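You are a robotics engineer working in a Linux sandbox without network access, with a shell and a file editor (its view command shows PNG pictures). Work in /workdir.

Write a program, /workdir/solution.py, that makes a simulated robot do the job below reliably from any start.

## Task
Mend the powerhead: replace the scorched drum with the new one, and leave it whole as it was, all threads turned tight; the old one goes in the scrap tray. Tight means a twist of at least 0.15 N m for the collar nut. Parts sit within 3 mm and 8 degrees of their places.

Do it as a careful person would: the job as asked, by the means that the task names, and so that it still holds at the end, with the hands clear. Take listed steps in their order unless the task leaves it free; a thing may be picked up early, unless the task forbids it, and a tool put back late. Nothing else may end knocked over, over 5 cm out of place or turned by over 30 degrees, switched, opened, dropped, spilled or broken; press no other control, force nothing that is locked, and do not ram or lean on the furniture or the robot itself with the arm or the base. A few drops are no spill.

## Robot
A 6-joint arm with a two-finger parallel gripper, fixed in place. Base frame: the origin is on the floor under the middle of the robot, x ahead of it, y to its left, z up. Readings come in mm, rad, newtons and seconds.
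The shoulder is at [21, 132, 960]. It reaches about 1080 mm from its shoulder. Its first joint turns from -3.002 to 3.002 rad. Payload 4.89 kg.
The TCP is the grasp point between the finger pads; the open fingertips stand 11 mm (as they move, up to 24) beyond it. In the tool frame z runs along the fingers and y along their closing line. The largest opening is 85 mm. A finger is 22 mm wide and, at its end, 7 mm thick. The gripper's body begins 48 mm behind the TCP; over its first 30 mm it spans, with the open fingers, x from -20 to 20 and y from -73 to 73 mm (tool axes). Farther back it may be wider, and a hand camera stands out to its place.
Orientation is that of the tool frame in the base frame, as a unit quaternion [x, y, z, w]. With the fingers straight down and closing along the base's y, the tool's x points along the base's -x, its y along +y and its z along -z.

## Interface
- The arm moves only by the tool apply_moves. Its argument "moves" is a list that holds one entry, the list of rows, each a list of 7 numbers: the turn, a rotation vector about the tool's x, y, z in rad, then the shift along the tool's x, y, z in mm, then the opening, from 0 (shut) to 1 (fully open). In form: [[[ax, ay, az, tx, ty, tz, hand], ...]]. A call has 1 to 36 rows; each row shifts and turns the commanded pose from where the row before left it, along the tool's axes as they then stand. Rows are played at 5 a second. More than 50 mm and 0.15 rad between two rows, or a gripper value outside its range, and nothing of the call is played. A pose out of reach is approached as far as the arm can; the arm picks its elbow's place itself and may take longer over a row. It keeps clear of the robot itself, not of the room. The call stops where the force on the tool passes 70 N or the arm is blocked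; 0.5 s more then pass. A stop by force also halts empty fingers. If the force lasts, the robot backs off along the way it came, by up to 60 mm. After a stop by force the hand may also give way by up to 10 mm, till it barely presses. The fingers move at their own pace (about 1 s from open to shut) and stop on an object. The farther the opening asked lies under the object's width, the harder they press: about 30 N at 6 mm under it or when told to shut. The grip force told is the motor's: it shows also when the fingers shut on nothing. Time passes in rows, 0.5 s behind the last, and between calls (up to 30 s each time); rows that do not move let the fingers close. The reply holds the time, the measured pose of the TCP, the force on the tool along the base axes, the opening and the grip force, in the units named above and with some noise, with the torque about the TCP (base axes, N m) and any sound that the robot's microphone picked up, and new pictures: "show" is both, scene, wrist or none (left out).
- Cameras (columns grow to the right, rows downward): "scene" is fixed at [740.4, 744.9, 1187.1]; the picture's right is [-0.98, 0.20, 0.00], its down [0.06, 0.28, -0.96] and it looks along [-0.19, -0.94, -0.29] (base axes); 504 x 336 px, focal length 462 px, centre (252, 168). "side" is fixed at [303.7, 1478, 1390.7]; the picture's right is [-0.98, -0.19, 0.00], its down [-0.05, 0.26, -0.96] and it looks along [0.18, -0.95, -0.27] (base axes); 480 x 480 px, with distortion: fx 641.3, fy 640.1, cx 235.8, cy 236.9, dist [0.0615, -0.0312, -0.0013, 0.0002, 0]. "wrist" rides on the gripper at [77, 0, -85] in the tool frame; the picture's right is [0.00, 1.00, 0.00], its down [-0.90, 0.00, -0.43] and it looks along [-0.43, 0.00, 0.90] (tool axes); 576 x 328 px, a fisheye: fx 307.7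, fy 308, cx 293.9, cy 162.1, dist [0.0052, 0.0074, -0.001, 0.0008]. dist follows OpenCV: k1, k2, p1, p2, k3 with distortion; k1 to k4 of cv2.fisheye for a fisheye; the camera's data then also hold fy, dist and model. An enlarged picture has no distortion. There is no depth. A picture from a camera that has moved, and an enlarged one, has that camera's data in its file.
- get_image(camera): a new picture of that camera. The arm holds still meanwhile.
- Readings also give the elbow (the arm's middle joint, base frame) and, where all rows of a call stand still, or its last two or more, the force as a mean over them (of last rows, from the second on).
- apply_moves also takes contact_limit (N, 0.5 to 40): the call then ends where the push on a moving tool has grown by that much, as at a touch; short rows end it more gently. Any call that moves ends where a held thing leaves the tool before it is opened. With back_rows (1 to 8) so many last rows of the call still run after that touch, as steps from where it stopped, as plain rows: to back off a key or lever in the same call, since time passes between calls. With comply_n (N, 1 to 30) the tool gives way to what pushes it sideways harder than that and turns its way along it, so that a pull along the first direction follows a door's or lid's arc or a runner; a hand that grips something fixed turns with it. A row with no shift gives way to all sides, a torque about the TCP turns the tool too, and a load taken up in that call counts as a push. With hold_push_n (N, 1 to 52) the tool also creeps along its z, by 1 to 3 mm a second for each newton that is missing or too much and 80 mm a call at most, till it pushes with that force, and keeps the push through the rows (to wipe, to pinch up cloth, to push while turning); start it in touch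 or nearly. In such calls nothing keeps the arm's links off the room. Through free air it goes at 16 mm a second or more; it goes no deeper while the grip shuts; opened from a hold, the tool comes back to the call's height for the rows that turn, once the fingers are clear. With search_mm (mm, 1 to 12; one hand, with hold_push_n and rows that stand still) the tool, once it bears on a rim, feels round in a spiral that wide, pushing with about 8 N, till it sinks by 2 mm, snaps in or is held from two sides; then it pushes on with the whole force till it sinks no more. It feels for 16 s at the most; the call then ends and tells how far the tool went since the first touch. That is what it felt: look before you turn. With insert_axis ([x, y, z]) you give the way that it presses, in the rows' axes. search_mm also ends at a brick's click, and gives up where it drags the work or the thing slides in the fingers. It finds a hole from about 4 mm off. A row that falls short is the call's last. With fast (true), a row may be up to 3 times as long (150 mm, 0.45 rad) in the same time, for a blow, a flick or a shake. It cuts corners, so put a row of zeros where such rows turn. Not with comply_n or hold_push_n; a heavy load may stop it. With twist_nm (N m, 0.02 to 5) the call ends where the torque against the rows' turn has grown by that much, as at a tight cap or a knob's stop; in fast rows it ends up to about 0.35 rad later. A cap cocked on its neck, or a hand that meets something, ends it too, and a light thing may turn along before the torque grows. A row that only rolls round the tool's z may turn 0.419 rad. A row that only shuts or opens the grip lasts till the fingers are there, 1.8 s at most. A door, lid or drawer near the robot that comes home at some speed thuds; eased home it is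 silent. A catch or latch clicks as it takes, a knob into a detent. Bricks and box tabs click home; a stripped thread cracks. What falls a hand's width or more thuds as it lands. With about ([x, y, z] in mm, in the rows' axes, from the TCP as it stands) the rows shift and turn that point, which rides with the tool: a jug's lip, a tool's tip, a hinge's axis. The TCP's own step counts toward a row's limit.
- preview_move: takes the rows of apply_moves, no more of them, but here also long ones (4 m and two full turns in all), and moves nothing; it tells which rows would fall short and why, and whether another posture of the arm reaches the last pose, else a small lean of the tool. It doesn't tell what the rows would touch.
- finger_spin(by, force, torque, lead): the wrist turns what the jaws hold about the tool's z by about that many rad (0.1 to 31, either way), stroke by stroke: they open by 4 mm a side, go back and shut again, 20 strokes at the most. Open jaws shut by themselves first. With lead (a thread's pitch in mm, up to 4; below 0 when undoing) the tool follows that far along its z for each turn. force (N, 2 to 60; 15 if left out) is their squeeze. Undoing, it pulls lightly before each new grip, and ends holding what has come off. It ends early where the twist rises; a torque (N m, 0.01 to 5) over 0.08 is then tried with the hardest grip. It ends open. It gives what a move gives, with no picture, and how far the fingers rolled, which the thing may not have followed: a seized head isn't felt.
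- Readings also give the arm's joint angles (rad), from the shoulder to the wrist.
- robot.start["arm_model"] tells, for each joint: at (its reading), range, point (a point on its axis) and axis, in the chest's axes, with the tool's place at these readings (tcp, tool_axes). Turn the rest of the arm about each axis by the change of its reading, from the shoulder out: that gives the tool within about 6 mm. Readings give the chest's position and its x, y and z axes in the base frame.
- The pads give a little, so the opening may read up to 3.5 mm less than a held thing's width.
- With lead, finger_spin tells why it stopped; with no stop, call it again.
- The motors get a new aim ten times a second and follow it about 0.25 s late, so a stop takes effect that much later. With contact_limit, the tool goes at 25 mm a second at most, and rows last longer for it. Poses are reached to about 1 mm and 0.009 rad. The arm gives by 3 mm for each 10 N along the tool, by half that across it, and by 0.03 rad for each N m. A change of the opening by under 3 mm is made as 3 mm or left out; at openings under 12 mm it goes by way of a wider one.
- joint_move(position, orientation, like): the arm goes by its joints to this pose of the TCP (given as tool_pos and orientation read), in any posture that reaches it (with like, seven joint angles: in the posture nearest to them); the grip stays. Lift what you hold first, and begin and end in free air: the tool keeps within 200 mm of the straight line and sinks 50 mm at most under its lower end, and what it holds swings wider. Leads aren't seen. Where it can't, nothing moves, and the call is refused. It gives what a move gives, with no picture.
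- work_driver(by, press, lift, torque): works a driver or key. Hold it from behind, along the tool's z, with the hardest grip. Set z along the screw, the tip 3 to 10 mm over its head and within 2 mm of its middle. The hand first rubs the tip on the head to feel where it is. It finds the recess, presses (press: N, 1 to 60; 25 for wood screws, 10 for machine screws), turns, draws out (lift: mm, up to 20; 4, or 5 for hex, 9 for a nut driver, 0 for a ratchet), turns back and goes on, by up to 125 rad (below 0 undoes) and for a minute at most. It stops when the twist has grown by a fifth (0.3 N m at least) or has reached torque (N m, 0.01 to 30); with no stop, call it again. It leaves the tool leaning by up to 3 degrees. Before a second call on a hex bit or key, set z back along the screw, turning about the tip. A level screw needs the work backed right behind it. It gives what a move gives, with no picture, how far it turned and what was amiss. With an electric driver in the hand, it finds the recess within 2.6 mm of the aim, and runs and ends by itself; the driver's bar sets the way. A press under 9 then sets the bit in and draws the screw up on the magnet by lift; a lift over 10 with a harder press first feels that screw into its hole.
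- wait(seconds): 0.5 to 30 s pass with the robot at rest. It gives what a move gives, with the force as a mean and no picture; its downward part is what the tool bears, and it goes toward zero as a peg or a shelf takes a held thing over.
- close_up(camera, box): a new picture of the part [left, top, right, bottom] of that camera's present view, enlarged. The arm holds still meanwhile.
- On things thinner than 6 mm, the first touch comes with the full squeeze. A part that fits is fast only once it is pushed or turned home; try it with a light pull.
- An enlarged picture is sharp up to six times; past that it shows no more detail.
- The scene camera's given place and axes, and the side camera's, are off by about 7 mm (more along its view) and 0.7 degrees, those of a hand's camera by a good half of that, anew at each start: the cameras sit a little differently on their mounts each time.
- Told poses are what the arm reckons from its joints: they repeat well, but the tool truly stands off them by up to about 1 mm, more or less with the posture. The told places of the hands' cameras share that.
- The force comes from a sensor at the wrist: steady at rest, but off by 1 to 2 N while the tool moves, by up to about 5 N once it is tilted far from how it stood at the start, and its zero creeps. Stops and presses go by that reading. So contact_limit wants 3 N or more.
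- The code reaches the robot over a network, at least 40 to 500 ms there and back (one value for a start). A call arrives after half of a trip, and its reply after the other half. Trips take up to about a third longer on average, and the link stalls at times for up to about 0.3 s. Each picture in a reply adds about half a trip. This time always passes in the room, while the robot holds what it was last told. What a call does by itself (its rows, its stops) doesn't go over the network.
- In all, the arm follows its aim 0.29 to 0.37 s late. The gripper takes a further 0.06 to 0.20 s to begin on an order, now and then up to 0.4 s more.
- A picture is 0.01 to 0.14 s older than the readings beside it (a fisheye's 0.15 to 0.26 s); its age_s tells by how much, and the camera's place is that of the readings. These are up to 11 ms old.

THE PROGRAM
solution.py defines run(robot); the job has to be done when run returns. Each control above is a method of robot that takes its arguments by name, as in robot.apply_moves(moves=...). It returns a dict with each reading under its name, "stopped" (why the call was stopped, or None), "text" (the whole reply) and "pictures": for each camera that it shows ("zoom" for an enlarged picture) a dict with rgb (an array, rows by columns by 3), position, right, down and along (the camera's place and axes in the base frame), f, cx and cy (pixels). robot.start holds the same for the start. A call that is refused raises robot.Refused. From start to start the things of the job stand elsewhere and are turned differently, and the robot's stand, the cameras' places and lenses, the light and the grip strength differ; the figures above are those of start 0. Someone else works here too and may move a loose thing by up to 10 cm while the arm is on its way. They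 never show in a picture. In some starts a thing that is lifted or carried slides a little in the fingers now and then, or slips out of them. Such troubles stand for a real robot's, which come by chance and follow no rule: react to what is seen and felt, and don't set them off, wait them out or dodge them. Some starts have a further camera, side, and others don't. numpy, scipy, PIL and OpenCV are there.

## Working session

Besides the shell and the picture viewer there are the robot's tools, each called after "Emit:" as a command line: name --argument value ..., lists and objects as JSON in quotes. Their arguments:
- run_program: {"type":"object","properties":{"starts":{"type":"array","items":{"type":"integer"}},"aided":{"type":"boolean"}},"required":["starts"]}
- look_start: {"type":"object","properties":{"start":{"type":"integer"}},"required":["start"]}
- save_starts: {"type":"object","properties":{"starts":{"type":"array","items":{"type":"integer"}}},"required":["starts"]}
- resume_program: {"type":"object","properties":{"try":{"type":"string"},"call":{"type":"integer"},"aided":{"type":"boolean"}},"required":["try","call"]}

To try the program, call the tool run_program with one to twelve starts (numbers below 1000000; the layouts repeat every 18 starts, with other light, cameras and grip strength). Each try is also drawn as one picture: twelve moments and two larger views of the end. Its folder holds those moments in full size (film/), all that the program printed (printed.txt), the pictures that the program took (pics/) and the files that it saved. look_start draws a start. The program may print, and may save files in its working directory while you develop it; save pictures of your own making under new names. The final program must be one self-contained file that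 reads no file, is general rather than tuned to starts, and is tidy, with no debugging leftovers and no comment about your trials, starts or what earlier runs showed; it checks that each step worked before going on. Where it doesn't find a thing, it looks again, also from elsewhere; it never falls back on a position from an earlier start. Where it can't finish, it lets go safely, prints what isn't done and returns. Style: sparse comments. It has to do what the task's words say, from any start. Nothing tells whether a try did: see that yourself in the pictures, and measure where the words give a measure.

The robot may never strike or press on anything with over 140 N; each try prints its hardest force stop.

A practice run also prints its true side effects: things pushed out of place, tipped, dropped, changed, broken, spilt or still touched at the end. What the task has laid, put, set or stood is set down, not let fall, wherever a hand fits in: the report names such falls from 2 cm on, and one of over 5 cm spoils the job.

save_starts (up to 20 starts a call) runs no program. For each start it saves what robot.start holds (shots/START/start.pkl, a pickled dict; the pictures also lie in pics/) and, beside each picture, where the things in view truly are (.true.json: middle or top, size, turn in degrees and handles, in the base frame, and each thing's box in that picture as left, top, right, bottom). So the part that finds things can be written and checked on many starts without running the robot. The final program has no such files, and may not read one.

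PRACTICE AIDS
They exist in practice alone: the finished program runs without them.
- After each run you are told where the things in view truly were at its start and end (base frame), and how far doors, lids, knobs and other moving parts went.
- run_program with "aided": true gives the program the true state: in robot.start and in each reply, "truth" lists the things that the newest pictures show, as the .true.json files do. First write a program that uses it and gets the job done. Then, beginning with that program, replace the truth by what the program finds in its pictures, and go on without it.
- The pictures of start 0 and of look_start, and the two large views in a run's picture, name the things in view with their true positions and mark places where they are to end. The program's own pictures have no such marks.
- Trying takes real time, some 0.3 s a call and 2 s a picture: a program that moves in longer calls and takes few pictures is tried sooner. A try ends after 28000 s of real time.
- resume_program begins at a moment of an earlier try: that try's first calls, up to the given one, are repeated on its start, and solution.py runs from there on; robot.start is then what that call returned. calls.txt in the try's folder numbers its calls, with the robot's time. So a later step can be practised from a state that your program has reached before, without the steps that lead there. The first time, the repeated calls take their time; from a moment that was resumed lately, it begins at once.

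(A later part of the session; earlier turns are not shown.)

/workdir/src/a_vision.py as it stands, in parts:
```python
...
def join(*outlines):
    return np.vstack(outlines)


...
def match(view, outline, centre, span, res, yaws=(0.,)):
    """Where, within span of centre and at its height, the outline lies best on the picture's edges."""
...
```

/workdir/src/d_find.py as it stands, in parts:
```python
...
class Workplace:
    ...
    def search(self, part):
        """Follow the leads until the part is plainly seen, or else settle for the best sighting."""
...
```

```bash
cd /workdir; cat > dev/dr.py <<'EOF'
"""one line per drill/slip episode"""
import sys,re
run=sys.argv[1]
for s in sys.argv[2:]:
    print('#####',s); out=''
    for no,l in enumerate(open(f'runs/{run}_start{s}/log.txt'),1):
        l=re.sub(r'\s+',' ',l); l=l.replace('[ ','[')
        if l.startswith('====='):
            if 'RETRY' in out or 'insp' in out or 'STOP' in out: print(out)
            out=f'L{no} {l[6:]}'; skipped=0
        elif l.startswith('RETRY'): out+=' RETRY('+l.split('[')[0].split(' ',3)[3][-22:]+'['+l.split('[')[-1]+')'
        elif l.startswith('inspect'):
            m=re.match(r'inspect \D+(\d+) at .* s=(\S+) c=(\S+) \[(.*?)\] tilt (\d+)',l)
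            if float(m[2])>0.5 and float(m[3])>0.25:
                p=[float(x) for x in m[4].split()]
                T=[([float(x) for x in a.split()],t) for a,t in re.findall(r'T\[(.*?)\] y\S+ t(\d+)',l)]
                T=min(T,key=lambda t:sum((a-b)**2 for a,b in zip(t[0],p))) if T else None
                e=sum((a-b)**2 for a,b in zip(T[0],p))**.5 if T else -1
                out+=f" {'.'*min(skipped,30)}insp#{m[1]}({p[0]:.0f},{p[1]:.0f},{p[2]:.0f} t{m[5]}/{T and T[1]} e{e:.0f} s{m[2]})"; skipped=0
            else: skipped+=1
        elif l.startswith('rescue'): out+=' R'+re.search(r'slant (\S+)',l)[1]
        elif l.startswith('turn up'): out+=' U'+'/'.join(l.split()[2:4])
        elif l.startswith('RESCUE'): out+=' FAIL('+' '.join(l.split()[-2:])+')'
        elif l.startswith('no grip'): out+=' NOGRIP'
        elif l.startswith('nudge'): out+=' NUDGE'
        elif l.startswith(('STOP','RECOV')): out+=' '+l
    if 'RETRY' in out or 'insp' in out or 'STOP' in out: print(out)
EOF
python3 dev/dr.py 023 2 6 8 9 | cut -c1-1100
```

```text
##### 2
L30 drill collar nut 0  RETRY(ed out of the fingers [229.8 -11.4 112.9] ) .insp#23(178,-3,7 t1/0 e1 s0.87) R-15 U0/-15 RETRY(ed out of the fingers [340.5 1.3 49.8] ) .insp#32(300,22,17 t2/0 e1 s0.99) RECOVERED 
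L118 drill collar nut 1  RETRY(ed out of the fingers [229.6 -10.9 111.1] ) .insp#43(284,-17,16 t1/0 e1 s1.15) RECOVERED 
L159 drill collar nut 0  RETRY(ed out of the fingers [404.4 28.4 51. ] ) .insp#54(316,21,16 t1/0 e1 s1.04) RECOVERED 
L213 drill collar nut 1  RETRY(ed out of the fingers [171.2 7.8 183.2] ) insp#61(183,10,11 t100/101 e0 s0.72) R120 U90/30 insp#64(279,4,16 t1/0 e1 s1.08) RECOVERED 
L275 drill clutch cover 0  RETRY(ed out of the fingers [507.6 23.5 84.5] ) insp#71(446,19,24 t4/3 e1 s0.82) insp#74(446,19,24 t4/3 e1 s0.96) R0 U0/0 RECOVERED 
L334 drill retaining collar 0  RETRY(ed out of the fingers [95. -12.2 185.2] ) ...insp#98(37,24,93 t92/90 e1 s0.57) insp#101(38,51,110 t94/90 e32 s0.54) .......insp#128(37,25,93 t89/90 e1 s0.63) NOGRIP ............insp#173(36,25,93 t90/90 e1 s0.61) .......insp#202(-451,174,10 t67/90 e516 s0.54) ..insp#211(-451,188,8 t63/90 e521 s0.54) NOGRIP ........insp#242(36,24,93 t90/90 e1 s0.61) NOGRIP .............insp#290(36,24,93 t88/90 e1 s0.52) .........insp#326(-451,201,8 t63/90 e525 s0.53) insp#329(-449,194,8 t90/90 e520 s0.59) NOGRIP ......insp#351(-450,216,10 t61/90 e529 s0.59) NOGRIP ...................insp#420(-450,189,10 t63/90 e520 s0.51) ...insp#432(-450,179,9 t64/90 e517 s0.55) ........insp#463(36,25,93 t89/90 e1 s0.64) NOGRIP ........insp#494(36,25,93 t90/90 e1 s0.60) ...........insp#536(-451,175,9 t67/90 e517 s0.55) .insp#542(-445,184,13 t90/90 e513 s0.61) NOGRIP NOGRIP ..............................insp#658(36,24,93 t92/90 e1 s0.55) NOGRIP ..........insp#698(36,24,93 t90/90 e0 s0.59) NOGRIP ...............insp#756(36,25,93 t90/90 e1 s0.62) NOGRIP ....................insp#827(37
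L1502 drill cup washer 0  RETRY(ed out of the fingers [119.8 3.9 180. ] ) .insp#898(45,13,95 t35/35 e1 s1.07) NOGRIP insp#901(45,13,96 t36/35 e1 s1.04) NOGRIP insp#904(45,13,96 t36/35 e1 s1.06) NOGRIP insp#907(45,13,95 t34/35 e1 s1.05) NOGRIP insp#910(45,13,96 t36/35 e1 s1.07) NOGRIP insp#913(45,13,96 t36/35 e1 s1.07) NOGRIP insp#916(45,13,95 t36/35 e1 s1.07) NOGRIP insp#919(45,13,95 t36/35 e1 s1.06) NOGRIP insp#922(45,13,95 t36/35 e1 s1.08) NOGRIP insp#925(45,13,95 t34/35 e1 s1.01) NOGRIP insp#928(45,13,95 t36/35 e1 s1.06) NOGRIP insp#931(45,13,96 t35/35 e1 s1.02) NOGRIP STOP the cup washer could not be picked up 
L1586 drill rim sprocket 0  RETRY(ed out of the fingers [276.4 6.6 46.8] ) insp#936(237,5,23 t0/0 e1 s1.01) RECOVERED 
L1619 drill rim sprocket 1  RETRY(ed out of the fingers [115.6 2.3 180.8] ) .insp#947(195,5,12 t26/26 e1 s1.01) R45 U0/45 RETRY(ed out of the fingers [276.5 7.5 46.9] ) insp#952(277,9,14 t1/0 e1 s1.37) RECOVERED 
##### 6
L30 drill collar nut 0  RETRY(ed out of the fingers [265.5 -16.2 58.7] ) .insp#23(182,-24,11 t103/103 e0 s0.82) NOGRIP insp#26(182,-24,11 t102/103 e0 s0.83) NOGRIP insp#29(182,-24,11 t102/103 e0 s0.86) NOGRIP insp#32(182,-24,11 t104/103 e1 s0.86) NOGRIP insp#35(182,-24,11 t101/103 e0 s0.78) NOGRIP insp#38(182,-24,11 t101/103 e0 s0.78) NOGRIP insp#41(182,-24,10 t103/103 e1 s0.89) NOGRIP insp#44(182,-24,10 t103/103 e1 s0.84) NOGRIP insp#47(182,-24,10 t103/103 e1 s0.80) NOGRIP insp#50(182,-24,11 t102/103 e0 s0.82) NOGRIP insp#53(182,-24,10 t102/103 e1 s0.83) NOGRIP insp#56(182,-24,11 t102/103 e1 s0.83) NOGRIP STOP the collar nut could not be picked up 
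L122 drill collar nut 0  RETRY(ed out of the fingers [241.2 14.8 95.7] ) .insp#65(206,-11,17 t1/0 e1 s1.17) insp#69(206,-11,17 t2/0 e1 s1.17) insp#73(206,-11,16 t2/0 e0 s1.20) RECOVERED 
L194 drill collar nut 1  RETRY(ed out of the fingers [124.4 3.8 183.3] ) ...insp#90(202,10,17 t2/0 e1 s1.22) R0 U0/0 RECOVERED 
L256 drill clutch cover 0  RETRY(ed out of the fingers [365.2 16.9 84.8] ) insp#97(286,13,28 t6/5 e1 s0.77) insp#100(286,13,27 t6/5 e1 s0.96) R0 U0/0 RECOVERED 
L320 drill retaining collar 0  RETRY(ed out of the fingers [215.9 -24.8 106.2] ) ..insp#121(178,84,6 t2/0 e1 s1.10) NOGRIP insp#124(178,84,5 t2/0 e1 s1.02) NOGRIP insp#127(178,84,5 t2/0 e1 s1.16) NOGRIP insp#130(178,84,5 t2/0 e1 s1.31) NOGRIP insp#133(178,84,5 t2/0 e1 s1.02) NOGRIP insp#136(178,84,5 t2/0 e1 s1.12) NOGRIP insp#139(178,84,5 t2/0 e1 s0.99) NOGRIP insp#142(178,84,6 t2/0 e1 s1.07) NOGRIP insp#145(178,84,5 t1/0 e1 s1.23) NOGRIP insp#148(178,84,5 t2/0 e1 s1.15) NOGRIP insp#151(178,84,5 t2/0 e1 s0.91) NOGRIP insp#154(178,84,6 t1/0 e1 s1.04) NOGRIP STOP the retaining collar could not be picked up 
L409 drill cup washer 0  RETRY(ed out of the fingers [336.4 12.2 47.2] ) .insp#163(241,10,21 t2/0 e0 s1.13) RECOVERED 
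L451 drill cup washer 1  RETRY(ed out of the fingers [179.3 7.6 166.9] ) .insp#173(230,9,21 t1/0 e1 s1.19) RECOVERED 
L490 drill rim sprocket 0  RETRY(ed out of the fingers [242.8 8.1 80.7] ) .insp#184(187,3,10 t19/20 e1 s0.92) R30 FAIL(missed 44.4) insp#187(187,4,10 t20/20 e1 s0.98) R-30 FAIL(missed 44.9) insp#190(187,3,10 t19/20 e1 s0.94) R60 FAIL(missed 43.9) insp#193(187,4,10 t19/20 e1 s1.01) R-60 FAIL(missed 45.1) insp#196(187,4,10 t19/20 e1 s1.03) R75 FAIL(missed 45.1) insp#199(187,3,10 t20/20 e1 s1.00) R-60 FAIL(missed 45.1) insp#202(187,3,10 t20/20 e1 s0.93) NOGRIP NUDGE insp#205(187,3,10 t20/20 e1 s0.95) NOGRIP NUDGE insp#208(187,4,10 t20/20 e1 s0.90) NOGRIP NUDGE insp#211(187,3,10 t20/20 e1 s0.99) NOGRIP NUDGE insp#214(187,3,10 t19/20 e1 s0.93) NOGRIP NUDGE insp#217(187,3,11 t20/20 e1 s0.99) NOGRIP NUDGE STOP the rim sprocket could not be picked up 
##### 8
L30 drill collar nut 0  RETRY(ed out of the fingers [406.4 -31.1 53.3] ) .insp#23(314,-17,16 t2/0 e1 s1.09) R0 FAIL(missed 0.0) .insp#31(258,2,16 t2/0 e1 s1.09) R14 U0/14 RECOVERED 
L112 drill collar nut 1  RETRY(ed out of the fingers [252.1 -13.4 78.6] ) .insp#42(325,-23,16 t1/0 e2 s1.08) RECOVERED 
L154 drill collar nut 0  RETRY(ed out of the fingers [171.1 8. 185.9] ) .insp#53(406,-29,6 t1/0 e1 s1.30) insp#56(110,2,138 t178/180 e1 s0.95) R-135 U90/-45 FAIL(toppled 0.0) insp#59(289,-7,20 t102/101 e1 s0.68) R-75 U0/-45 insp#62(279,-3,16 t3/0 e1 s1.06) RECOVERED 
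L249 drill collar nut 1  RETRY(ed out of the fingers [205.8 11.9 147.6] ) .insp#73(258,20,16 t3/0 e1 s1.07) R-14 U0/-14 RECOVERED 
L302 drill clutch cover 0  RETRY(ed out of the fingers [293.8 12.7 90.5] ) insp#80(277,8,27 t6/5 e1 s0.88) insp#83(277,8,27 t6/5 e1 s1.02) R0 U0/0 RECOVERED 
L364 drill retaining collar 0  RETRY(ed out of the fingers [337.2 -39.8 52.8] ) .insp#101(265,-31,14 t2/0 e0 s1.19) RECOVERED 
L406 drill retaining collar 1  RETRY(ed out of the fingers [203.1 -23.5 124.2] ) insp#108(228,-25,15 t2/0 e1 s1.21) RECOVERED 
L441 drill cup washer 0  RETRY(ed out of the fingers [336.4 13.3 46.7] ) .insp#119(260,12,12 t4/0 e1 s1.31) RETRY(ed out of the fingers [336.1 13.3 45.8] ) insp#124(333,14,13 t2/0 e1 s1.28) RECOVERED 
L502 drill cup washer 1  RETRY(ed out of the fingers [71.9 3.7 181.1] ) .insp#135(182,7,2 t175/180 e1 s1.03) NOGRIP insp#138(182,7,2 t178/180 e1 s1.07) NOGRIP insp#141(182,7,2 t178/180 e1 s1.02) NOGRIP insp#144(182,7,2 t178/180 e1 s1.03) NOGRIP insp#147(182,7,2 t178/180 e1 s1.05) NOGRIP insp#150(182,7,2 t178/180 e1 s1.07) NOGRIP insp#153(182,7,2 t177/180 e1 s1.06) NOGRIP insp#156(182,7,2 t178/180 e1 s1.05) NOGRIP insp#159(182,7,2 t178/180 e1 s1.08) NOGRIP insp#162(182,7,3 t177/180 e1 s1.03) NOGRIP insp#165(182,7,2 t178/180 e1 s1.03) NOGRIP insp#168(182,7,2 t177/180 e1 s1.11) NOGRIP STOP the cup washer could not be picked up 
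L583 drill rim sprocket 0  RETRY(ed out of the fingers [208.7 6.8 138.8] ) R-45 FAIL(missed 0.0) STOP the rim sprocket was not found 
##### 9
L30 drill collar nut 0  RETRY(ed out of the fingers [240.8 -13.3 95.9] ) insp#19(205,-9,16 t1/0 e1 s1.10) R0 U0/0 RECOVERED 
L92 drill collar nut 1  RETRY(ed out of the fingers [230.2 -11.4 112. ] ) .insp#30(289,-17,17 t1/0 e1 s1.24) RECOVERED 
L134 drill collar nut 0  RETRY(ed out of the fingers [76.6 0.3 177.8] ) insp#37(77,-0,147 t1/0 e1 s1.39) RETRY(ed out of the fingers [229. 12.6 111.1] ) .insp#46(405,-30,7 t1/0 e2 s1.34) insp#49(188,-2,7 t1/0 e1 s1.26) R-15 U0/-15 RECOVERED 
L227 drill collar nut 1  RETRY(ed out of the fingers [194.2 10.8 167.9] ) insp#56(239,15,25 t2/0 e1 s0.74) insp#59(239,15,25 t2/0 e1 s1.17) RECOVERED 
L264 drill clutch cover 0  RETRY(ed out of the fingers [243.8 11.4 192.7] ) .insp#70(167,-38,81 t50/49 e1 s0.95) R0 U0/0 RECOVERED 
L325 drill retaining collar 0  RETRY(ed out of the fingers [240. -28.2 68.6] ) insp#84(209,-42,19 t89/90 e1 s0.87) insp#87(210,-42,18 t89/90 e0 s0.79) R-90 U0/-45 insp#90(280,-4,16 t1/180 e1 s1.17) RECOVERED 
L381 drill retaining collar 1  RETRY(ed out of the fingers [239. -28.2 68.1] ) .insp#101(322,-39,16 t2/180 e0 s1.15) RECOVERED 
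L423 drill cup washer 0  RETRY(ed out of the fingers [334.4 11.9 45.9] ) .insp#112(253,10,18 t19/21 e0 s1.31) R0 U0/0 RECOVERED 
L477 drill cup washer 1  RETRY(ed out of the fingers [215.6 6.6 105.9] ) .insp#123(287,10,13 t4/0 e1 s1.33) RECOVERED 
L518 drill rim sprocket 0  RETRY(ed out of the fingers [184.8 5.2 178.4] ) .insp#134(114,21,111 t0/180 e1 s1.11) RECOVERED 
L560 drill rim sprocket 1  RETRY(ed out of the fingers [207.4 5.6 138.6] ) insp#141(255,7,20 t17/163 e1 s0.93) insp#144(255,7,20 t17/163 e1 s1.26) R0 U0/0 RECOVERED 
```

```bash
cd /workdir && wc -l src/* && cat build.py && ls runs | tail -20
```

```text
  353 src/a_vision.py
  180 src/b_arm.py
  196 src/c_bench.py
  324 src/d_find.py
   40 src/dbg.py
  312 src/e_handle.py
  300 src/f_job.py
   34 src/z_drill.txt
 1739 total
"""build.py [final|dbg] [DROPS=n] [extra src files]"""
import sys,re
dbg=len(sys.argv)<2 or sys.argv[1]!='final'
extra=[a for a in sys.argv[2:] if '=' not in a]
parts=['a_vision.py']+(['dbg.py'] if dbg else [])+['b_arm.py','c_bench.py','d_find.py','e_handle.py','f_job.py']+extra
s=''.join(open('/workdir/src/'+p).read() for p in parts)
for a in sys.argv[2:]:
    if '=' in a: k,v=a.split('='); s=re.sub(rf'^{k} = .*$',f'{k} = {v}  #DBG',s,count=1,flags=re.M)
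if not dbg: s=''.join(l for l in s.splitlines(True) if '#DBG' not in l)
open('/workdir/solution.py','w').write(s); compile(s,'s','exec'); print(len(s.splitlines()),'lines')
020_start4
020_start5
020_start6
020_start7
020_start8
020_start9
021_start0
021_start1
021_start10
021_start3
022_start11
022_start12
022_start17
022_start4
022_start5
022_start7
023_start2
023_start6
023_start8
023_start9
```

```bash
cd /workdir && cat src/a_vision.py src/b_arm.py
```

```text
"""Replace the scorched clutch drum of the powerhead. Lengths are in mm, angles in rad."""
from dataclasses import dataclass
from itertools import islice, product

import cv2
import numpy as np
from scipy.ndimage import maximum_filter, maximum_filter1d, minimum_filter
from scipy.optimize import least_squares, minimize
from scipy.spatial.transform import Rotation as Rot

UP = np.array([0., 0., 1.])
SIXTH = np.pi / 3
CHANCE = 0.2  # how well an edge matches clutter


class Trouble(Exception):
    """A step did not work."""


class Retry(Trouble):
    """A step did not work, but can be begun again."""


class Slipped(Retry):
    """The held part left the fingers."""


def turn(angle):
    c, s = np.cos(angle), np.sin(angle)
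    return np.array([[c, -s, 0], [s, c, 0], [0, 0, 1.]])


def nearest(angle, to, period=2 * np.pi):
    return to + (angle - to + period / 2) % period - period / 2


def apart(a, b):
    return float(np.hypot(a[0] - b[0], a[1] - b[1]))


def level(point, z):
    return np.array([point[0], point[1], z], float)


def fan(middle, half, step):
    n = int(np.ceil(half / step))
    return middle + np.arange(-n, n + 1) * step


def circle(diameter, sides=24, at=(0, 0)):
    a = (np.arange(sides) + 0.5) * 2 * np.pi / sides
    return diameter / 2 * np.column_stack([np.cos(a), np.sin(a)]) + at


def hexagon(flats):
    return circle(flats * 2 / np.sqrt(3), 6)


def oblong(length, width, at=(0, 0)):
    return np.array([[1, 1], [-1, 1], [-1, -1], [1, -1]]) * [length / 2, width / 2] + at


# ---------------------------------------------------------------- seeing

class View:
    """A picture with its camera, corrected by the measured error of the mount."""

    def __init__(self, pic, mount=np.zeros(6)):
        self.pic = pic
        axes = np.array([pic['right'], pic['down'], pic['along']], float)
        self.pos = np.asarray(pic['position'], float) + mount[:3] @ axes
        self.axes = Rot.from_rotvec(mount[3:]).as_matrix() @ axes

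    def pixel(self, points):
        pic = self.pic
        x, y, z = np.moveaxis((points - self.pos) @ self.axes.T, -1, 0)
        if pic.get('model') == 'fisheye':
            r = np.hypot(x, y) + 1e-9
            t = np.arctan2(r, z)
            k = t * np.polyval([*pic['dist'][::-1], 1], t * t) / r
        else:
            k = 1 / np.maximum(z, 1e-3)
        return np.stack([pic['cx'] + pic['f'] * k * x, pic['cy'] + pic.get('fy', pic['f']) * k * y], -1)

    def shows(self, points):
        q = self.pixel(points)
        return bool((q > 4).all() and (q < np.array(self.pic['rgb'].shape[1::-1]) - 4).all())

    def colours(self, points):
        rgb = self.pic['rgb']
        x, y = np.moveaxis(np.clip(self.pixel(points), 0, np.array(rgb.shape[1::-1]) - 1).astype(int), -1, 0)
        return rgb[y, x].astype(float)

    def plan(self, centre, half, res):
        """The level plane round centre as seen from straight above, at res pixels a mm."""
        n = int(round(half * res))
        steps = np.arange(-n, n + 1) / res
        grid = np.stack([*np.meshgrid(steps, steps), np.zeros((2 * n + 1,) * 2)], -1)
        q = (self.pixel(grid + centre) - 0.5).astype(np.float32)
        rgb = self.pic['rgb'].astype(np.float32)
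        density = min(np.linalg.norm(q[n, n + 1] - q[n, n]), 12)
        if density > 1.3:
            rgb = cv2.GaussianBlur(rgb, (0, 0), 0.45 * density)
        image = cv2.remap(rgb, q[..., 0], q[..., 1], cv2.INTER_LINEAR, borderMode=cv2.BORDER_REPLICATE)
        return image, ((q > 0) & (q < np.array(rgb.shape[1::-1]) - 1)).all(-1)


def rim(corners, z=0., facing=False, spacing=0.2):
    """An outline: edge points as x, y, z, outward heading, and whether they show only on the camera's side."""
    sides = []
    for p, q in zip(corners, np.roll(corners, -1, 0)):
        n = max(round(np.linalg.norm(q - p) / spacing), 1)
        rest = np.tile([z, np.arctan2(p[0] - q[0], q[1] - p[1]), facing], (n, 1))
        sides.append(np.column_stack([p + (q - p) * (np.arange(n)[:, None] + 0.5) / n, rest]))
    return np.vstack(sides)


def ring(diameter, z=0., facing=False):
    return rim(circle(diameter, int(diameter * 16)), z, facing)


def join(*outlines):
    return np.vstack(outlines)


def heading(angles):
    return np.column_stack([np.cos(angles), np.sin(angles), np.zeros(len(angles))])


def edge_field(image, seen):
    """Edge directions as doubled-angle vectors, about 1 long on every clear edge."""
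    soft = cv2.GaussianBlur(np.sqrt(image + 8), (0, 0), 1.2)
    gx, gy = cv2.Sobel(soft, -1, 1, 0) / 8, cv2.Sobel(soft, -1, 0, 1) / 8
    xx, yy, xy = (gx * gx).sum(-1), (gy * gy).sum(-1), (gx * gy).sum(-1)
    size = np.sqrt(xx + yy) + 1e-6
    weight = seen / (size * np.hypot(cv2.dilate(size, np.ones((7, 7), np.uint8)), 0.06))
    return np.dstack([(xx - yy) * weight, 2 * xy * weight]).astype(np.float32)


def sketch(points, tangents, eye):
    """Where edge points fall on the level plane through the origin, their doubled-angle normals, and their length."""
    a, b = (p[:, :2] - (eye - p)[:, :2] * (p[:, 2] / (eye - p)[:, 2])[:, None] for p in (points, points + 0.1 * tangents))
    run = (b - a) @ [1, 1j] + 1e-9
    normals = -run * run / abs(run) / abs(run).sum()
    return a, np.column_stack([normals.real, normals.imag]), 10 * abs(run).sum()


def stencil(outline, yaw, eye):
    points, outward = outline[:, :3] @ turn(yaw).T, heading(outline[:, 3] + yaw)
    sight = eye - points
    keep = (outline[:, 4] == 0) | ((sight * outward).sum(1) > 0.2 * np.hypot(sight[:, 0], sight[:, 1]))
    return sketch(points[keep], np.cross(UP, outward[keep]), eye)[:2]


def kernel(xy, vectors, n):
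    out = np.zeros((2 * n + 1, 2 * n + 1, 2), np.float32)
    cell, frac = np.divmod(xy + n, 1)
    cell = cell.astype(int)
    for dx, dy in ((0, 0), (0, 1), (1, 0), (1, 1)):
        share = np.abs((1 - dx - frac[:, 0]) * (1 - dy - frac[:, 1]))
        np.add.at(out, (cell[:, 1] + dy, cell[:, 0] + dx), vectors * share[:, None])
    return out


def vertex(a, b, c):
    return float(np.clip(0.5 * (a - c) / min(a - 2 * b + c, -1e-9), -1, 1))


@dataclass
class Fit:
    pos: np.ndarray
    yaw: float
    score: float


def best(fits):
    return max(fits, key=lambda fit: fit.score)


def match(view, outline, centre, span, res, yaws=(0.,)):
    """Where, within span of centre and at its height, the outline lies best on the picture's edges."""
    stencils = [stencil(outline, yaw, view.pos - centre) for yaw in yaws]
    n, m = int(max(np.abs(xy).max() for xy, _ in stencils) * res) + 2, int(span * res) + 1
    field = edge_field(*view.plan(centre, (n + m) / res, res))
    maps = np.array([cv2.matchTemplate(field, kernel(xy * res, normals, n), cv2.TM_CCORR) for xy, normals in stencils])
    inner = maps[:, 1:-1, 1:-1]
    k, j, i = np.add(np.unravel_index(inner.argmax(), inner.shape), (0, 1, 1))
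    shift = np.array([i - m + vertex(*maps[k, j, i - 1:i + 2]), j - m + vertex(*maps[k, j - 1:j + 2, i]), 0])
    yaw = yaws[k]
    if 0 < k < len(yaws) - 1:
        yaw += vertex(*maps[k - 1:k + 2, j - 1:j + 2, i - 1:i + 2].max((1, 2))) * (yaws[1] - yaws[0])
    return Fit(centre + shift / res, float(yaw), float(maps[k, j, i]))


def measure(view, outline, centre, span, yaw=0., slack=0., res=6.):
    """A coarse match, then a fine one; the yaw is sought within slack."""
    size = np.abs(outline[:, :2]).max()
    step = min(0.1, 3 / res / size * 2)
    fit = match(view, outline, centre, span, res / 3, fan(yaw, slack, step))
    return match(view, outline, fit.pos, 5 / res, res, fan(fit.yaw, step if slack else 0, step / 4))


def along_sight(view, points, z):
    away = points - view.pos
    return view.pos + away * (z - view.pos[2]) / away[..., 2:]


def biggest_patch(view, tone, centre, half, res):
    """Middle and area of the largest patch of a colour on the level plane round centre."""
    image, seen = view.plan(centre, half, res)
    mask = cv2.morphologyEx((tone(*np.moveaxis(image, -1, 0)) & seen).astype(np.uint8), cv2.MORPH_OPEN, np.ones((3, 3)))
    count, _, stats, middles = cv2.connectedComponentsWithStats(mask)
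    if count == 1:
        return centre, 0.
    k = 1 + stats[1:, cv2.CC_STAT_AREA].argmax()
    return centre + np.append((middles[k] - len(mask) // 2) / res, 0), stats[k, cv2.CC_STAT_AREA] / res ** 2


def red(r, g, b):
    return (r > 1.9 * g + 10) & (r > 1.7 * b + 10)


def green(r, g, b):
    return (g > 1.08 * r + 2) & (g > b + 2)


def tinted(rgb, tint):
    """Which colours have about that tint: the logarithms of red and of blue over green."""
    logs = np.log(rgb + 10)
    return np.linalg.norm(logs[..., ::2] - logs[..., 1:2] - tint, axis=-1) < 0.2 + 0.1 * np.hypot(*tint)


def changes(earlier, view, centre, radius, tint, res=0.8):
    """Spots of about that radius and tint that no earlier view from the same place shows, the plainest first."""
    def soft(image):
        return cv2.GaussianBlur(np.sqrt(image + 8), (0, 0), 1.2)

    image, seen = view.plan(centre, 230, res)
    new, near, mask = soft(image), np.ones((3, 3)), seen & tinted(image, tint)
    for old in (soft(other.plan(centre, 230, res)[0]) for other in earlier):
        old *= np.median(new[seen] / old[seen], axis=0)
        mask &= np.maximum(new - cv2.dilate(old, near), cv2.erode(old, near) - new).max(-1) > 0.7
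    share = cv2.GaussianBlur(mask.astype(np.float32), (0, 0), 0.6 * radius * res)
    rows, columns = np.nonzero((share > 0.1) & (share == maximum_filter(share, int(3 * radius * res))))
    DBG['shares'] = np.sort(share[rows, columns])[::-1]  #DBG
    return [centre + (np.array([columns[k], rows[k], len(mask) // 2]) - len(mask) // 2) / res
            for k in np.argsort(-share[rows, columns])]


class Shape:
    """Upright prisms (corners, top, bottom): the solid ones less the hollow ones."""

    def __init__(self, solid, hollow):
        self.solid, self.hollow = solid, hollow
        self.cloud = join(*(rim(corners, z, spacing=16) for corners, *ends in solid for z in ends))[:, :3]
        self.middle = (self.cloud.min(0) + self.cloud.max(0)) / 2
        self.size = np.linalg.norm(self.cloud - self.middle, axis=1).max()
        self.faces = [[(rim(c, spacing=1e9), top, bottom) for c, top, bottom in prisms] for prisms in (solid, hollow)]
        grid = np.array(list(product(*np.linspace(self.cloud.min(0), self.cloud.max(0), 16)[1:-1].T)))
        self.inside = grid[self.holds(grid, 0.5)] - self.middle
        spacing, edges = self.size / 16, []
        for corners, top, bottom in solid + hollow:
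            for z in sorted({z for _, *ends in solid + hollow for z in ends if bottom <= z <= top}):
                loop = rim(corners, z, spacing=spacing)
                out = heading(loop[:, 3])
                real = sum(self.holds(loop[:, :3] + a * out + b * UP) for a in (-0.1, 0.1) for b in (-0.1, 0.1)) % 2 == 1
                step = np.linalg.norm(corners - np.roll(corners, 1, 0), axis=1).sum() / len(loop)
                edges.append(np.hstack([loop[:, :3], step * np.cross(UP, out), 0 * out, 0 * out])[real])
            outs = heading(rim(corners, spacing=1e9)[:, 3])
            for corner, a, b in zip(corners, outs, np.roll(outs, 1, 0)):
                line = np.array([level(corner, z) for z in np.arange(bottom + spacing / 2, top, spacing)]).reshape(-1, 3)
                line = line[self.holds(line - 0.1 * (a + b)) != self.holds(line + 0.1 * (a + b))]
                smooth = a @ b > 0.9
                edges.append(np.hstack([line, np.tile([*(spacing * UP), *(a * smooth), *(b * smooth)], (len(line), 1))]))
        self.edges = np.vstack(edges)

    def turned(self, axes):
        return (self.cloud - self.middle) @ axes.T

    def holds(self, points, margin=0.):
        def within(prisms, margin):
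            inside = np.zeros(points.shape[:-1], bool)
            for sides, top, bottom in prisms:
                out = heading(sides[:, 3])
                between = (points[..., 2] < top - margin) & (points[..., 2] > bottom + margin)
                inside[between] |= (points[between] @ out.T < (sides[:, :3] * out).sum(1) - margin).all(-1)
            return inside

        return within(self.faces[0], margin) & ~within(self.faces[1], -margin)

    def showing(self, axes, eye):
        """Points and tangents of the edges seen from eye, about the middle of the turned shape."""
        eye = eye @ axes + self.middle
        points, tangents, a, b = np.split(self.edges, 4, axis=1)
        sight = eye - points
        sight /= np.linalg.norm(sight, axis=1)[:, None]
        keep = (a * sight).sum(1) * (b * sight).sum(1) <= 0
        rays = points[keep] + np.geomspace(0.03, 1.8, 14)[:, None, None] * self.size * sight[keep]
        keep[keep] = ~self.holds(rays, 0.05).any(0)
        return (points[keep] - self.middle) @ axes.T, tangents[keep] @ axes.T


def locate(views, shape, centre, span, attitudes, things):
    """Score, middle and axes of the shape, however it lies among the things, from several views."""
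    res = 14 / shape.size
    n, m = 30, int(1.7 * span * res)
    fields = {k: [edge_field(*view.plan(centre, (n + m) / res, k * res)) for view in views] for k in (1, 2, 4)}
    eyes = [view.pos - centre for view in views]
    across = fan(0, span, 1 / res)
    grid = np.stack(np.meshgrid(across, across, fan(0, 0.7 * span, 1.5 / res)), -1)
    ground = things.floors(centre + grid[:, :, 0].reshape(-1, 3)).reshape(grid.shape[:2]) - centre[2]
    over_lowest, over_highest = (grid[..., 2] - spread(ground, 29)[..., None] for spread in (minimum_filter, maximum_filter))
    cells = [np.clip(np.rint((along_sight(view, centre + grid, centre[2]) - centre)[..., :2] * res) + m, 0, 2 * m).astype(int)
             @ [1, 2 * m + 1] for view in views]

    def guess(axes):
        drop, total = -shape.turned(axes)[:, 2].min(), 0
        rests = (over_lowest > drop - 3 / res) & (over_highest < drop + 1.5 / res)
        if not rests.any():
            return -np.inf, np.zeros(3), axes
        for eye, field, cell in zip(eyes, fields[1], cells):
            xy, normals, length = sketch(*shape.showing(axes, eye), eye)
            total += (cv2.matchTemplate(field, kernel(xy * res, normals, n), cv2.TM_CCORR).ravel()[cell[rests]] - CHANCE) * length
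        return total.max(), grid[rests][total.argmax()], axes

    def polish(offset, axes, k):
        edges = [shape.showing(axes, eye - offset) for eye in eyes]

        def cost(x):
            twist, total = Rot.from_rotvec(x[3:] / shape.size).as_matrix().T, 0
            for (points, tangents), eye, field in zip(edges, eyes, fields[k]):
                xy, normals, length = sketch(points @ twist + offset + x[:3], tangents @ twist, eye)
                cell = (xy * k * res + len(field) // 2).astype(np.float32)
                total -= ((cv2.remap(field, cell[None], None, cv2.INTER_LINEAR)[0] * normals).sum() - CHANCE) * length
            return total / len(views) / (2 * np.pi * shape.size)

        simplex = np.vstack([np.zeros(6), np.eye(6)]) * 2 / (k * res)
        found = minimize(cost, simplex[0], method='Nelder-Mead', options=dict(initial_simplex=simplex, xatol=0.05, fatol=1e-3))
        offset, axes = offset + found.x[:3], Rot.from_rotvec(found.x[3:] / shape.size).as_matrix() @ axes
        cloud = centre + offset + shape.turned(axes)
        return -found.fun - 2 * things.sunk(cloud, 0.22 * shape.size), offset, axes

    def pick(guesses, count):
        ranked = sorted(guesses, key=lambda guess: -guess[0])
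        flat = [[g for g in ranked if side * g[2][2, 2] > 0.98][:1] for side in (1, -1)]
        return ranked[:count] + [g for g in sum(flat, []) if g[0] < ranked[count - 1][0]]

    guesses = list(map(guess, attitudes))
    for count, k in ((16, 1), (8, 2), (3, 4), (1, 4)):
        guesses = [polish(offset, axes, k) for _, offset, axes in pick(guesses, count)]
    DBG['alts'] = [(round(g[0], 2), round(np.degrees(np.arccos(g[2][2, 2])))) for g in guesses]  #DBG
    score, offset, axes = pick(guesses, 1)[0]
    return score, centre + offset, axes

# ---------------------------------------------------------------- moving

FULL_OPEN = 85.
NO_LEAN = np.zeros(3)


def tool_axes(yaw, lean=NO_LEAN):
    """Fingers down and the camera's side towards yaw, then tipped by the rotation vector lean."""
    return Rot.from_rotvec(lean).as_matrix() @ turn(yaw) @ np.diag([1., -1., -1.])


def yaw_and_lean(axes):
    hinge = np.cross(-UP, axes[:, 2])
    lean = hinge * np.arctan2(np.linalg.norm(hinge), -axes[2, 2]) / max(np.linalg.norm(hinge), 1e-9)
    x = Rot.from_rotvec(-lean).apply(axes[:, 0])
    return np.arctan2(x[1], x[0]), lean


def tip_length(opening):
    return float(np.interp(opening, [0, 20, 30, 40, 55, 70, 85], [23.8, 24.1, 23.5, 22.4, 19.8, 16, 11]))


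def hand_cloud(*openings):
    """Points on the hand's surface, in the tool's axes."""
    points = [(*xy, z) for z, size in ((-95, 78), (-140, 78), (-190, 80), (-240, 120)) for xy in circle(size, 10)]
    points += [(x, y, z) for x, half, z in ((96, 17, -90), (70, 17, -78), (-58, 22, -84), (20, 24, -48), (-20, 24, -48))
               for y in (-half, 0, half)]
    for opening in openings:
        tip, half = tip_length(opening), opening / 2
        finger = [(11, half + out, tip - back) for back in (0, 4, 8, 13, 19, 25) for out in (0, 7 + back * back / 125)]
        finger += [(18, half + 14, tip - 36), (18, half + 32, tip - 40), (20, 63 + 0.24 * half, -50)]
        points += [(a * x, b * y, z) for x, y, z in finger for a in (-1, 0, 1) for b in (-1, 1)]
    return np.array(points, float)


class Arm:
    """A pose is seven numbers: the TCP, the yaw (not wrapped) and the lean."""

    def __init__(self, robot):
        self.robot = robot
        self.read(robot.start)
        self.aim = self.pose.copy()
        self.opening = FULL_OPEN
        self.mount = np.zeros(6)
        self.lens = robot.start['pictures']['wrist']
        self.lens_pos = (self.lens['position'] - self.pos) @ self.axes
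        self.lens_axes = View(self.lens).axes @ self.axes

        model = robot.start['arm_model']
        points, side = np.array(model['point']), np.array(model['axis'][1])
        radial = np.cross(side, UP)
        self.shoulder = points[0] + robot.start['chest position']
        self.offset = (model['tcp'] - points[0]) @ side
        self.span = sum(np.linalg.norm(np.cross(points[k + 1] - points[k], side)) for k in (2, 3)) - 12
        self.hand_length = np.linalg.norm(np.cross(model['tcp'] - points[5], radial))
        self.wrist_length = (points[6] - points[5]) @ radial
        self.roll_range = min(model['range'][6][1], -model['range'][6][0]) - 0.22

    def read(self, reply):
        self.pos = np.array(reply['tool_pos'], float)
        self.axes = Rot.from_quat(reply['orientation']).as_matrix()
        self.force = np.array(reply.get('mean force', reply['ft_force']), float)
        self.torque = np.array(reply['torque'], float)
        self.width = reply['gripper_width']
        self.stopped = reply['stopped'] or ''
        yaw, lean = yaw_and_lean(self.axes)
        joints = reply['joint angles']
        self.yaw = nearest(yaw, np.pi + joints[0] - joints[6])
        self.pose = np.array([*self.pos, self.yaw, *lean])
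        self.reply = reply  #DBG

    def bearing(self, pos):
        away = pos - self.shoulder
        return np.arctan2(away[1], away[0]) - np.arcsin(self.offset / np.hypot(away[0], away[1]))

    def yaw_limits(self, pos):
        middle = np.pi + self.bearing(pos)
        return middle - self.roll_range, middle + self.roll_range

    def room(self, way):
        """How far the wrist can still roll that way, as a signed angle."""
        return self.yaw_limits(self.pos)[way > 0] - self.aim[3]

    def reaches(self, pos, lean=NO_LEAN):
        fingers = Rot.from_rotvec(lean).apply(-UP)
        wrist = pos - self.hand_length * fingers
        radial = turn(self.bearing(wrist))[:, 0]
        link = np.cross(np.cross(fingers, radial), fingers)
        away = wrist - self.wrist_length * link / np.linalg.norm(link) - self.shoulder
        return np.hypot(away @ radial, away[2]) < self.span

    def within_reach(self, pos):
        while not self.reaches(pos):
            pos = pos + 10 * level(self.shoulder - pos, 0) / apart(self.shoulder, pos)
        return pos

    def play(self, rows, **options):
        rows = [[float(x) for x in row[:6]] + [float(row[6]) / FULL_OPEN] for row in rows]
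        for k in range(0, len(rows), 36):
            self.read(self.robot.apply_moves(moves=[rows[k:k + 36]], **options))
            trace(self, len(rows), options, k + 36 >= len(rows))  #DBG
            if self.stopped:
                break
        if self.stopped or np.linalg.norm(self.pos - self.aim[:3]) > 8:
            self.aim = self.pose.copy()
        if 'left the tool' in self.stopped:
            raise Slipped('a part slipped out of the fingers')

    def still(self, count=1):
        return [[0] * 6 + [self.opening]] * count

    def follow(self, poses, step=45., touch=None, rest=1):
        """Go straight from pose to pose. With touch, stop at that force and tell whether it did."""
        start = self.aim if touch else self.aim + 0.4 * (self.pose - self.aim)
        rows = []
        for a, b in zip([start, *poses], poses):
            way = b - a
            count = int(np.ceil(max(np.linalg.norm(way[:3]) / step, (abs(way[3]) + np.linalg.norm(way[4:])) / 0.14, 1)))
            frames = [tool_axes(p[3], p[4:]) for p in np.linspace(a, b, count + 1)]
            rows += [[*Rot.from_matrix(r.T @ s).as_rotvec(), *(way[:3] @ r / count), self.opening]
                     for r, s in zip(frames, frames[1:])]
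        self.aim = poses[-1].copy()
        if touch:
            self.play(rows, contact_limit=float(touch))
            return bool(self.stopped)
        rows = sabotage(self, rows)  #DBG
        self.play(rows + self.still(rest))
        if self.stopped:
            raise Retry(f'the arm was stopped on its way ({self.stopped})')
        return False

    def move(self, pos, yaw=None, **options):
        return self.follow([np.array([*pos, self.aim[3] if yaw is None else yaw, *self.aim[4:]])], **options)

    def shift(self, by, **options):
        return self.move(self.aim[:3] + by, **options)

    def settle(self, pos=None, within=0.35):
        """Correct the aim until the readings agree with it."""
        if pos is not None:
            self.aim[:3] = pos
        for attempt in range(7):
            miss = self.aim[:3] - self.pos
            twist = Rot.from_matrix(self.axes.T @ tool_axes(self.aim[3], self.aim[4:])).as_rotvec()
            if max(np.hypot(*miss[:2]), abs(miss[2]) / 1.5, np.abs(twist).max() * 45) < within + 0.03 * attempt:
                return
            gain = 0.9 if np.linalg.norm(miss) > 1.2 else 0.6
            self.play([[*(0.5 * twist), *(gain * miss @ self.axes), self.opening]])

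    def roll_rows(self, angle, rise=0., step=0.41):
        count = int(abs(angle) / step) + 1
        self.aim[2:4] += rise, angle
        return [[0, 0, -angle / count, 0, 0, -rise / count, self.opening] for _ in range(count)]

    def roll_to(self, yaw):
        self.play(self.roll_rows(yaw - self.aim[3]) + self.still())

    def fingers(self, opening):
        self.opening = float(np.clip(opening, 0, FULL_OPEN))
        self.play(self.still(2))

    def view(self, reply, name):
        note_truth(reply, self)  #DBG
        return View({**reply['pictures'][name], 'position': self.pos + self.axes @ self.lens_pos}, self.mount)

    def picture(self):
        return self.view(self.robot.get_image(camera='wrist'), 'wrist')

    def close_up(self, point, radius):
        right, down, along = self.lens_axes @ self.axes.T
        eye = View({**self.lens, 'position': self.pos + self.axes @ self.lens_pos,
                    'right': right, 'down': down, 'along': along}, self.mount)
        size = np.array(self.lens['rgb'].shape[1::-1])
        half = max(radius * self.lens['f'] / np.linalg.norm(point - eye.pos), 45)
        middle = np.clip(eye.pixel(point), 12, size - 12)
        sides = np.minimum(half, np.minimum(middle, size - middle))
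        box = [int(x) for x in (*(middle - sides), *(middle + sides))]
        return self.view(self.robot.close_up(camera='wrist', box=box), 'zoom')
```

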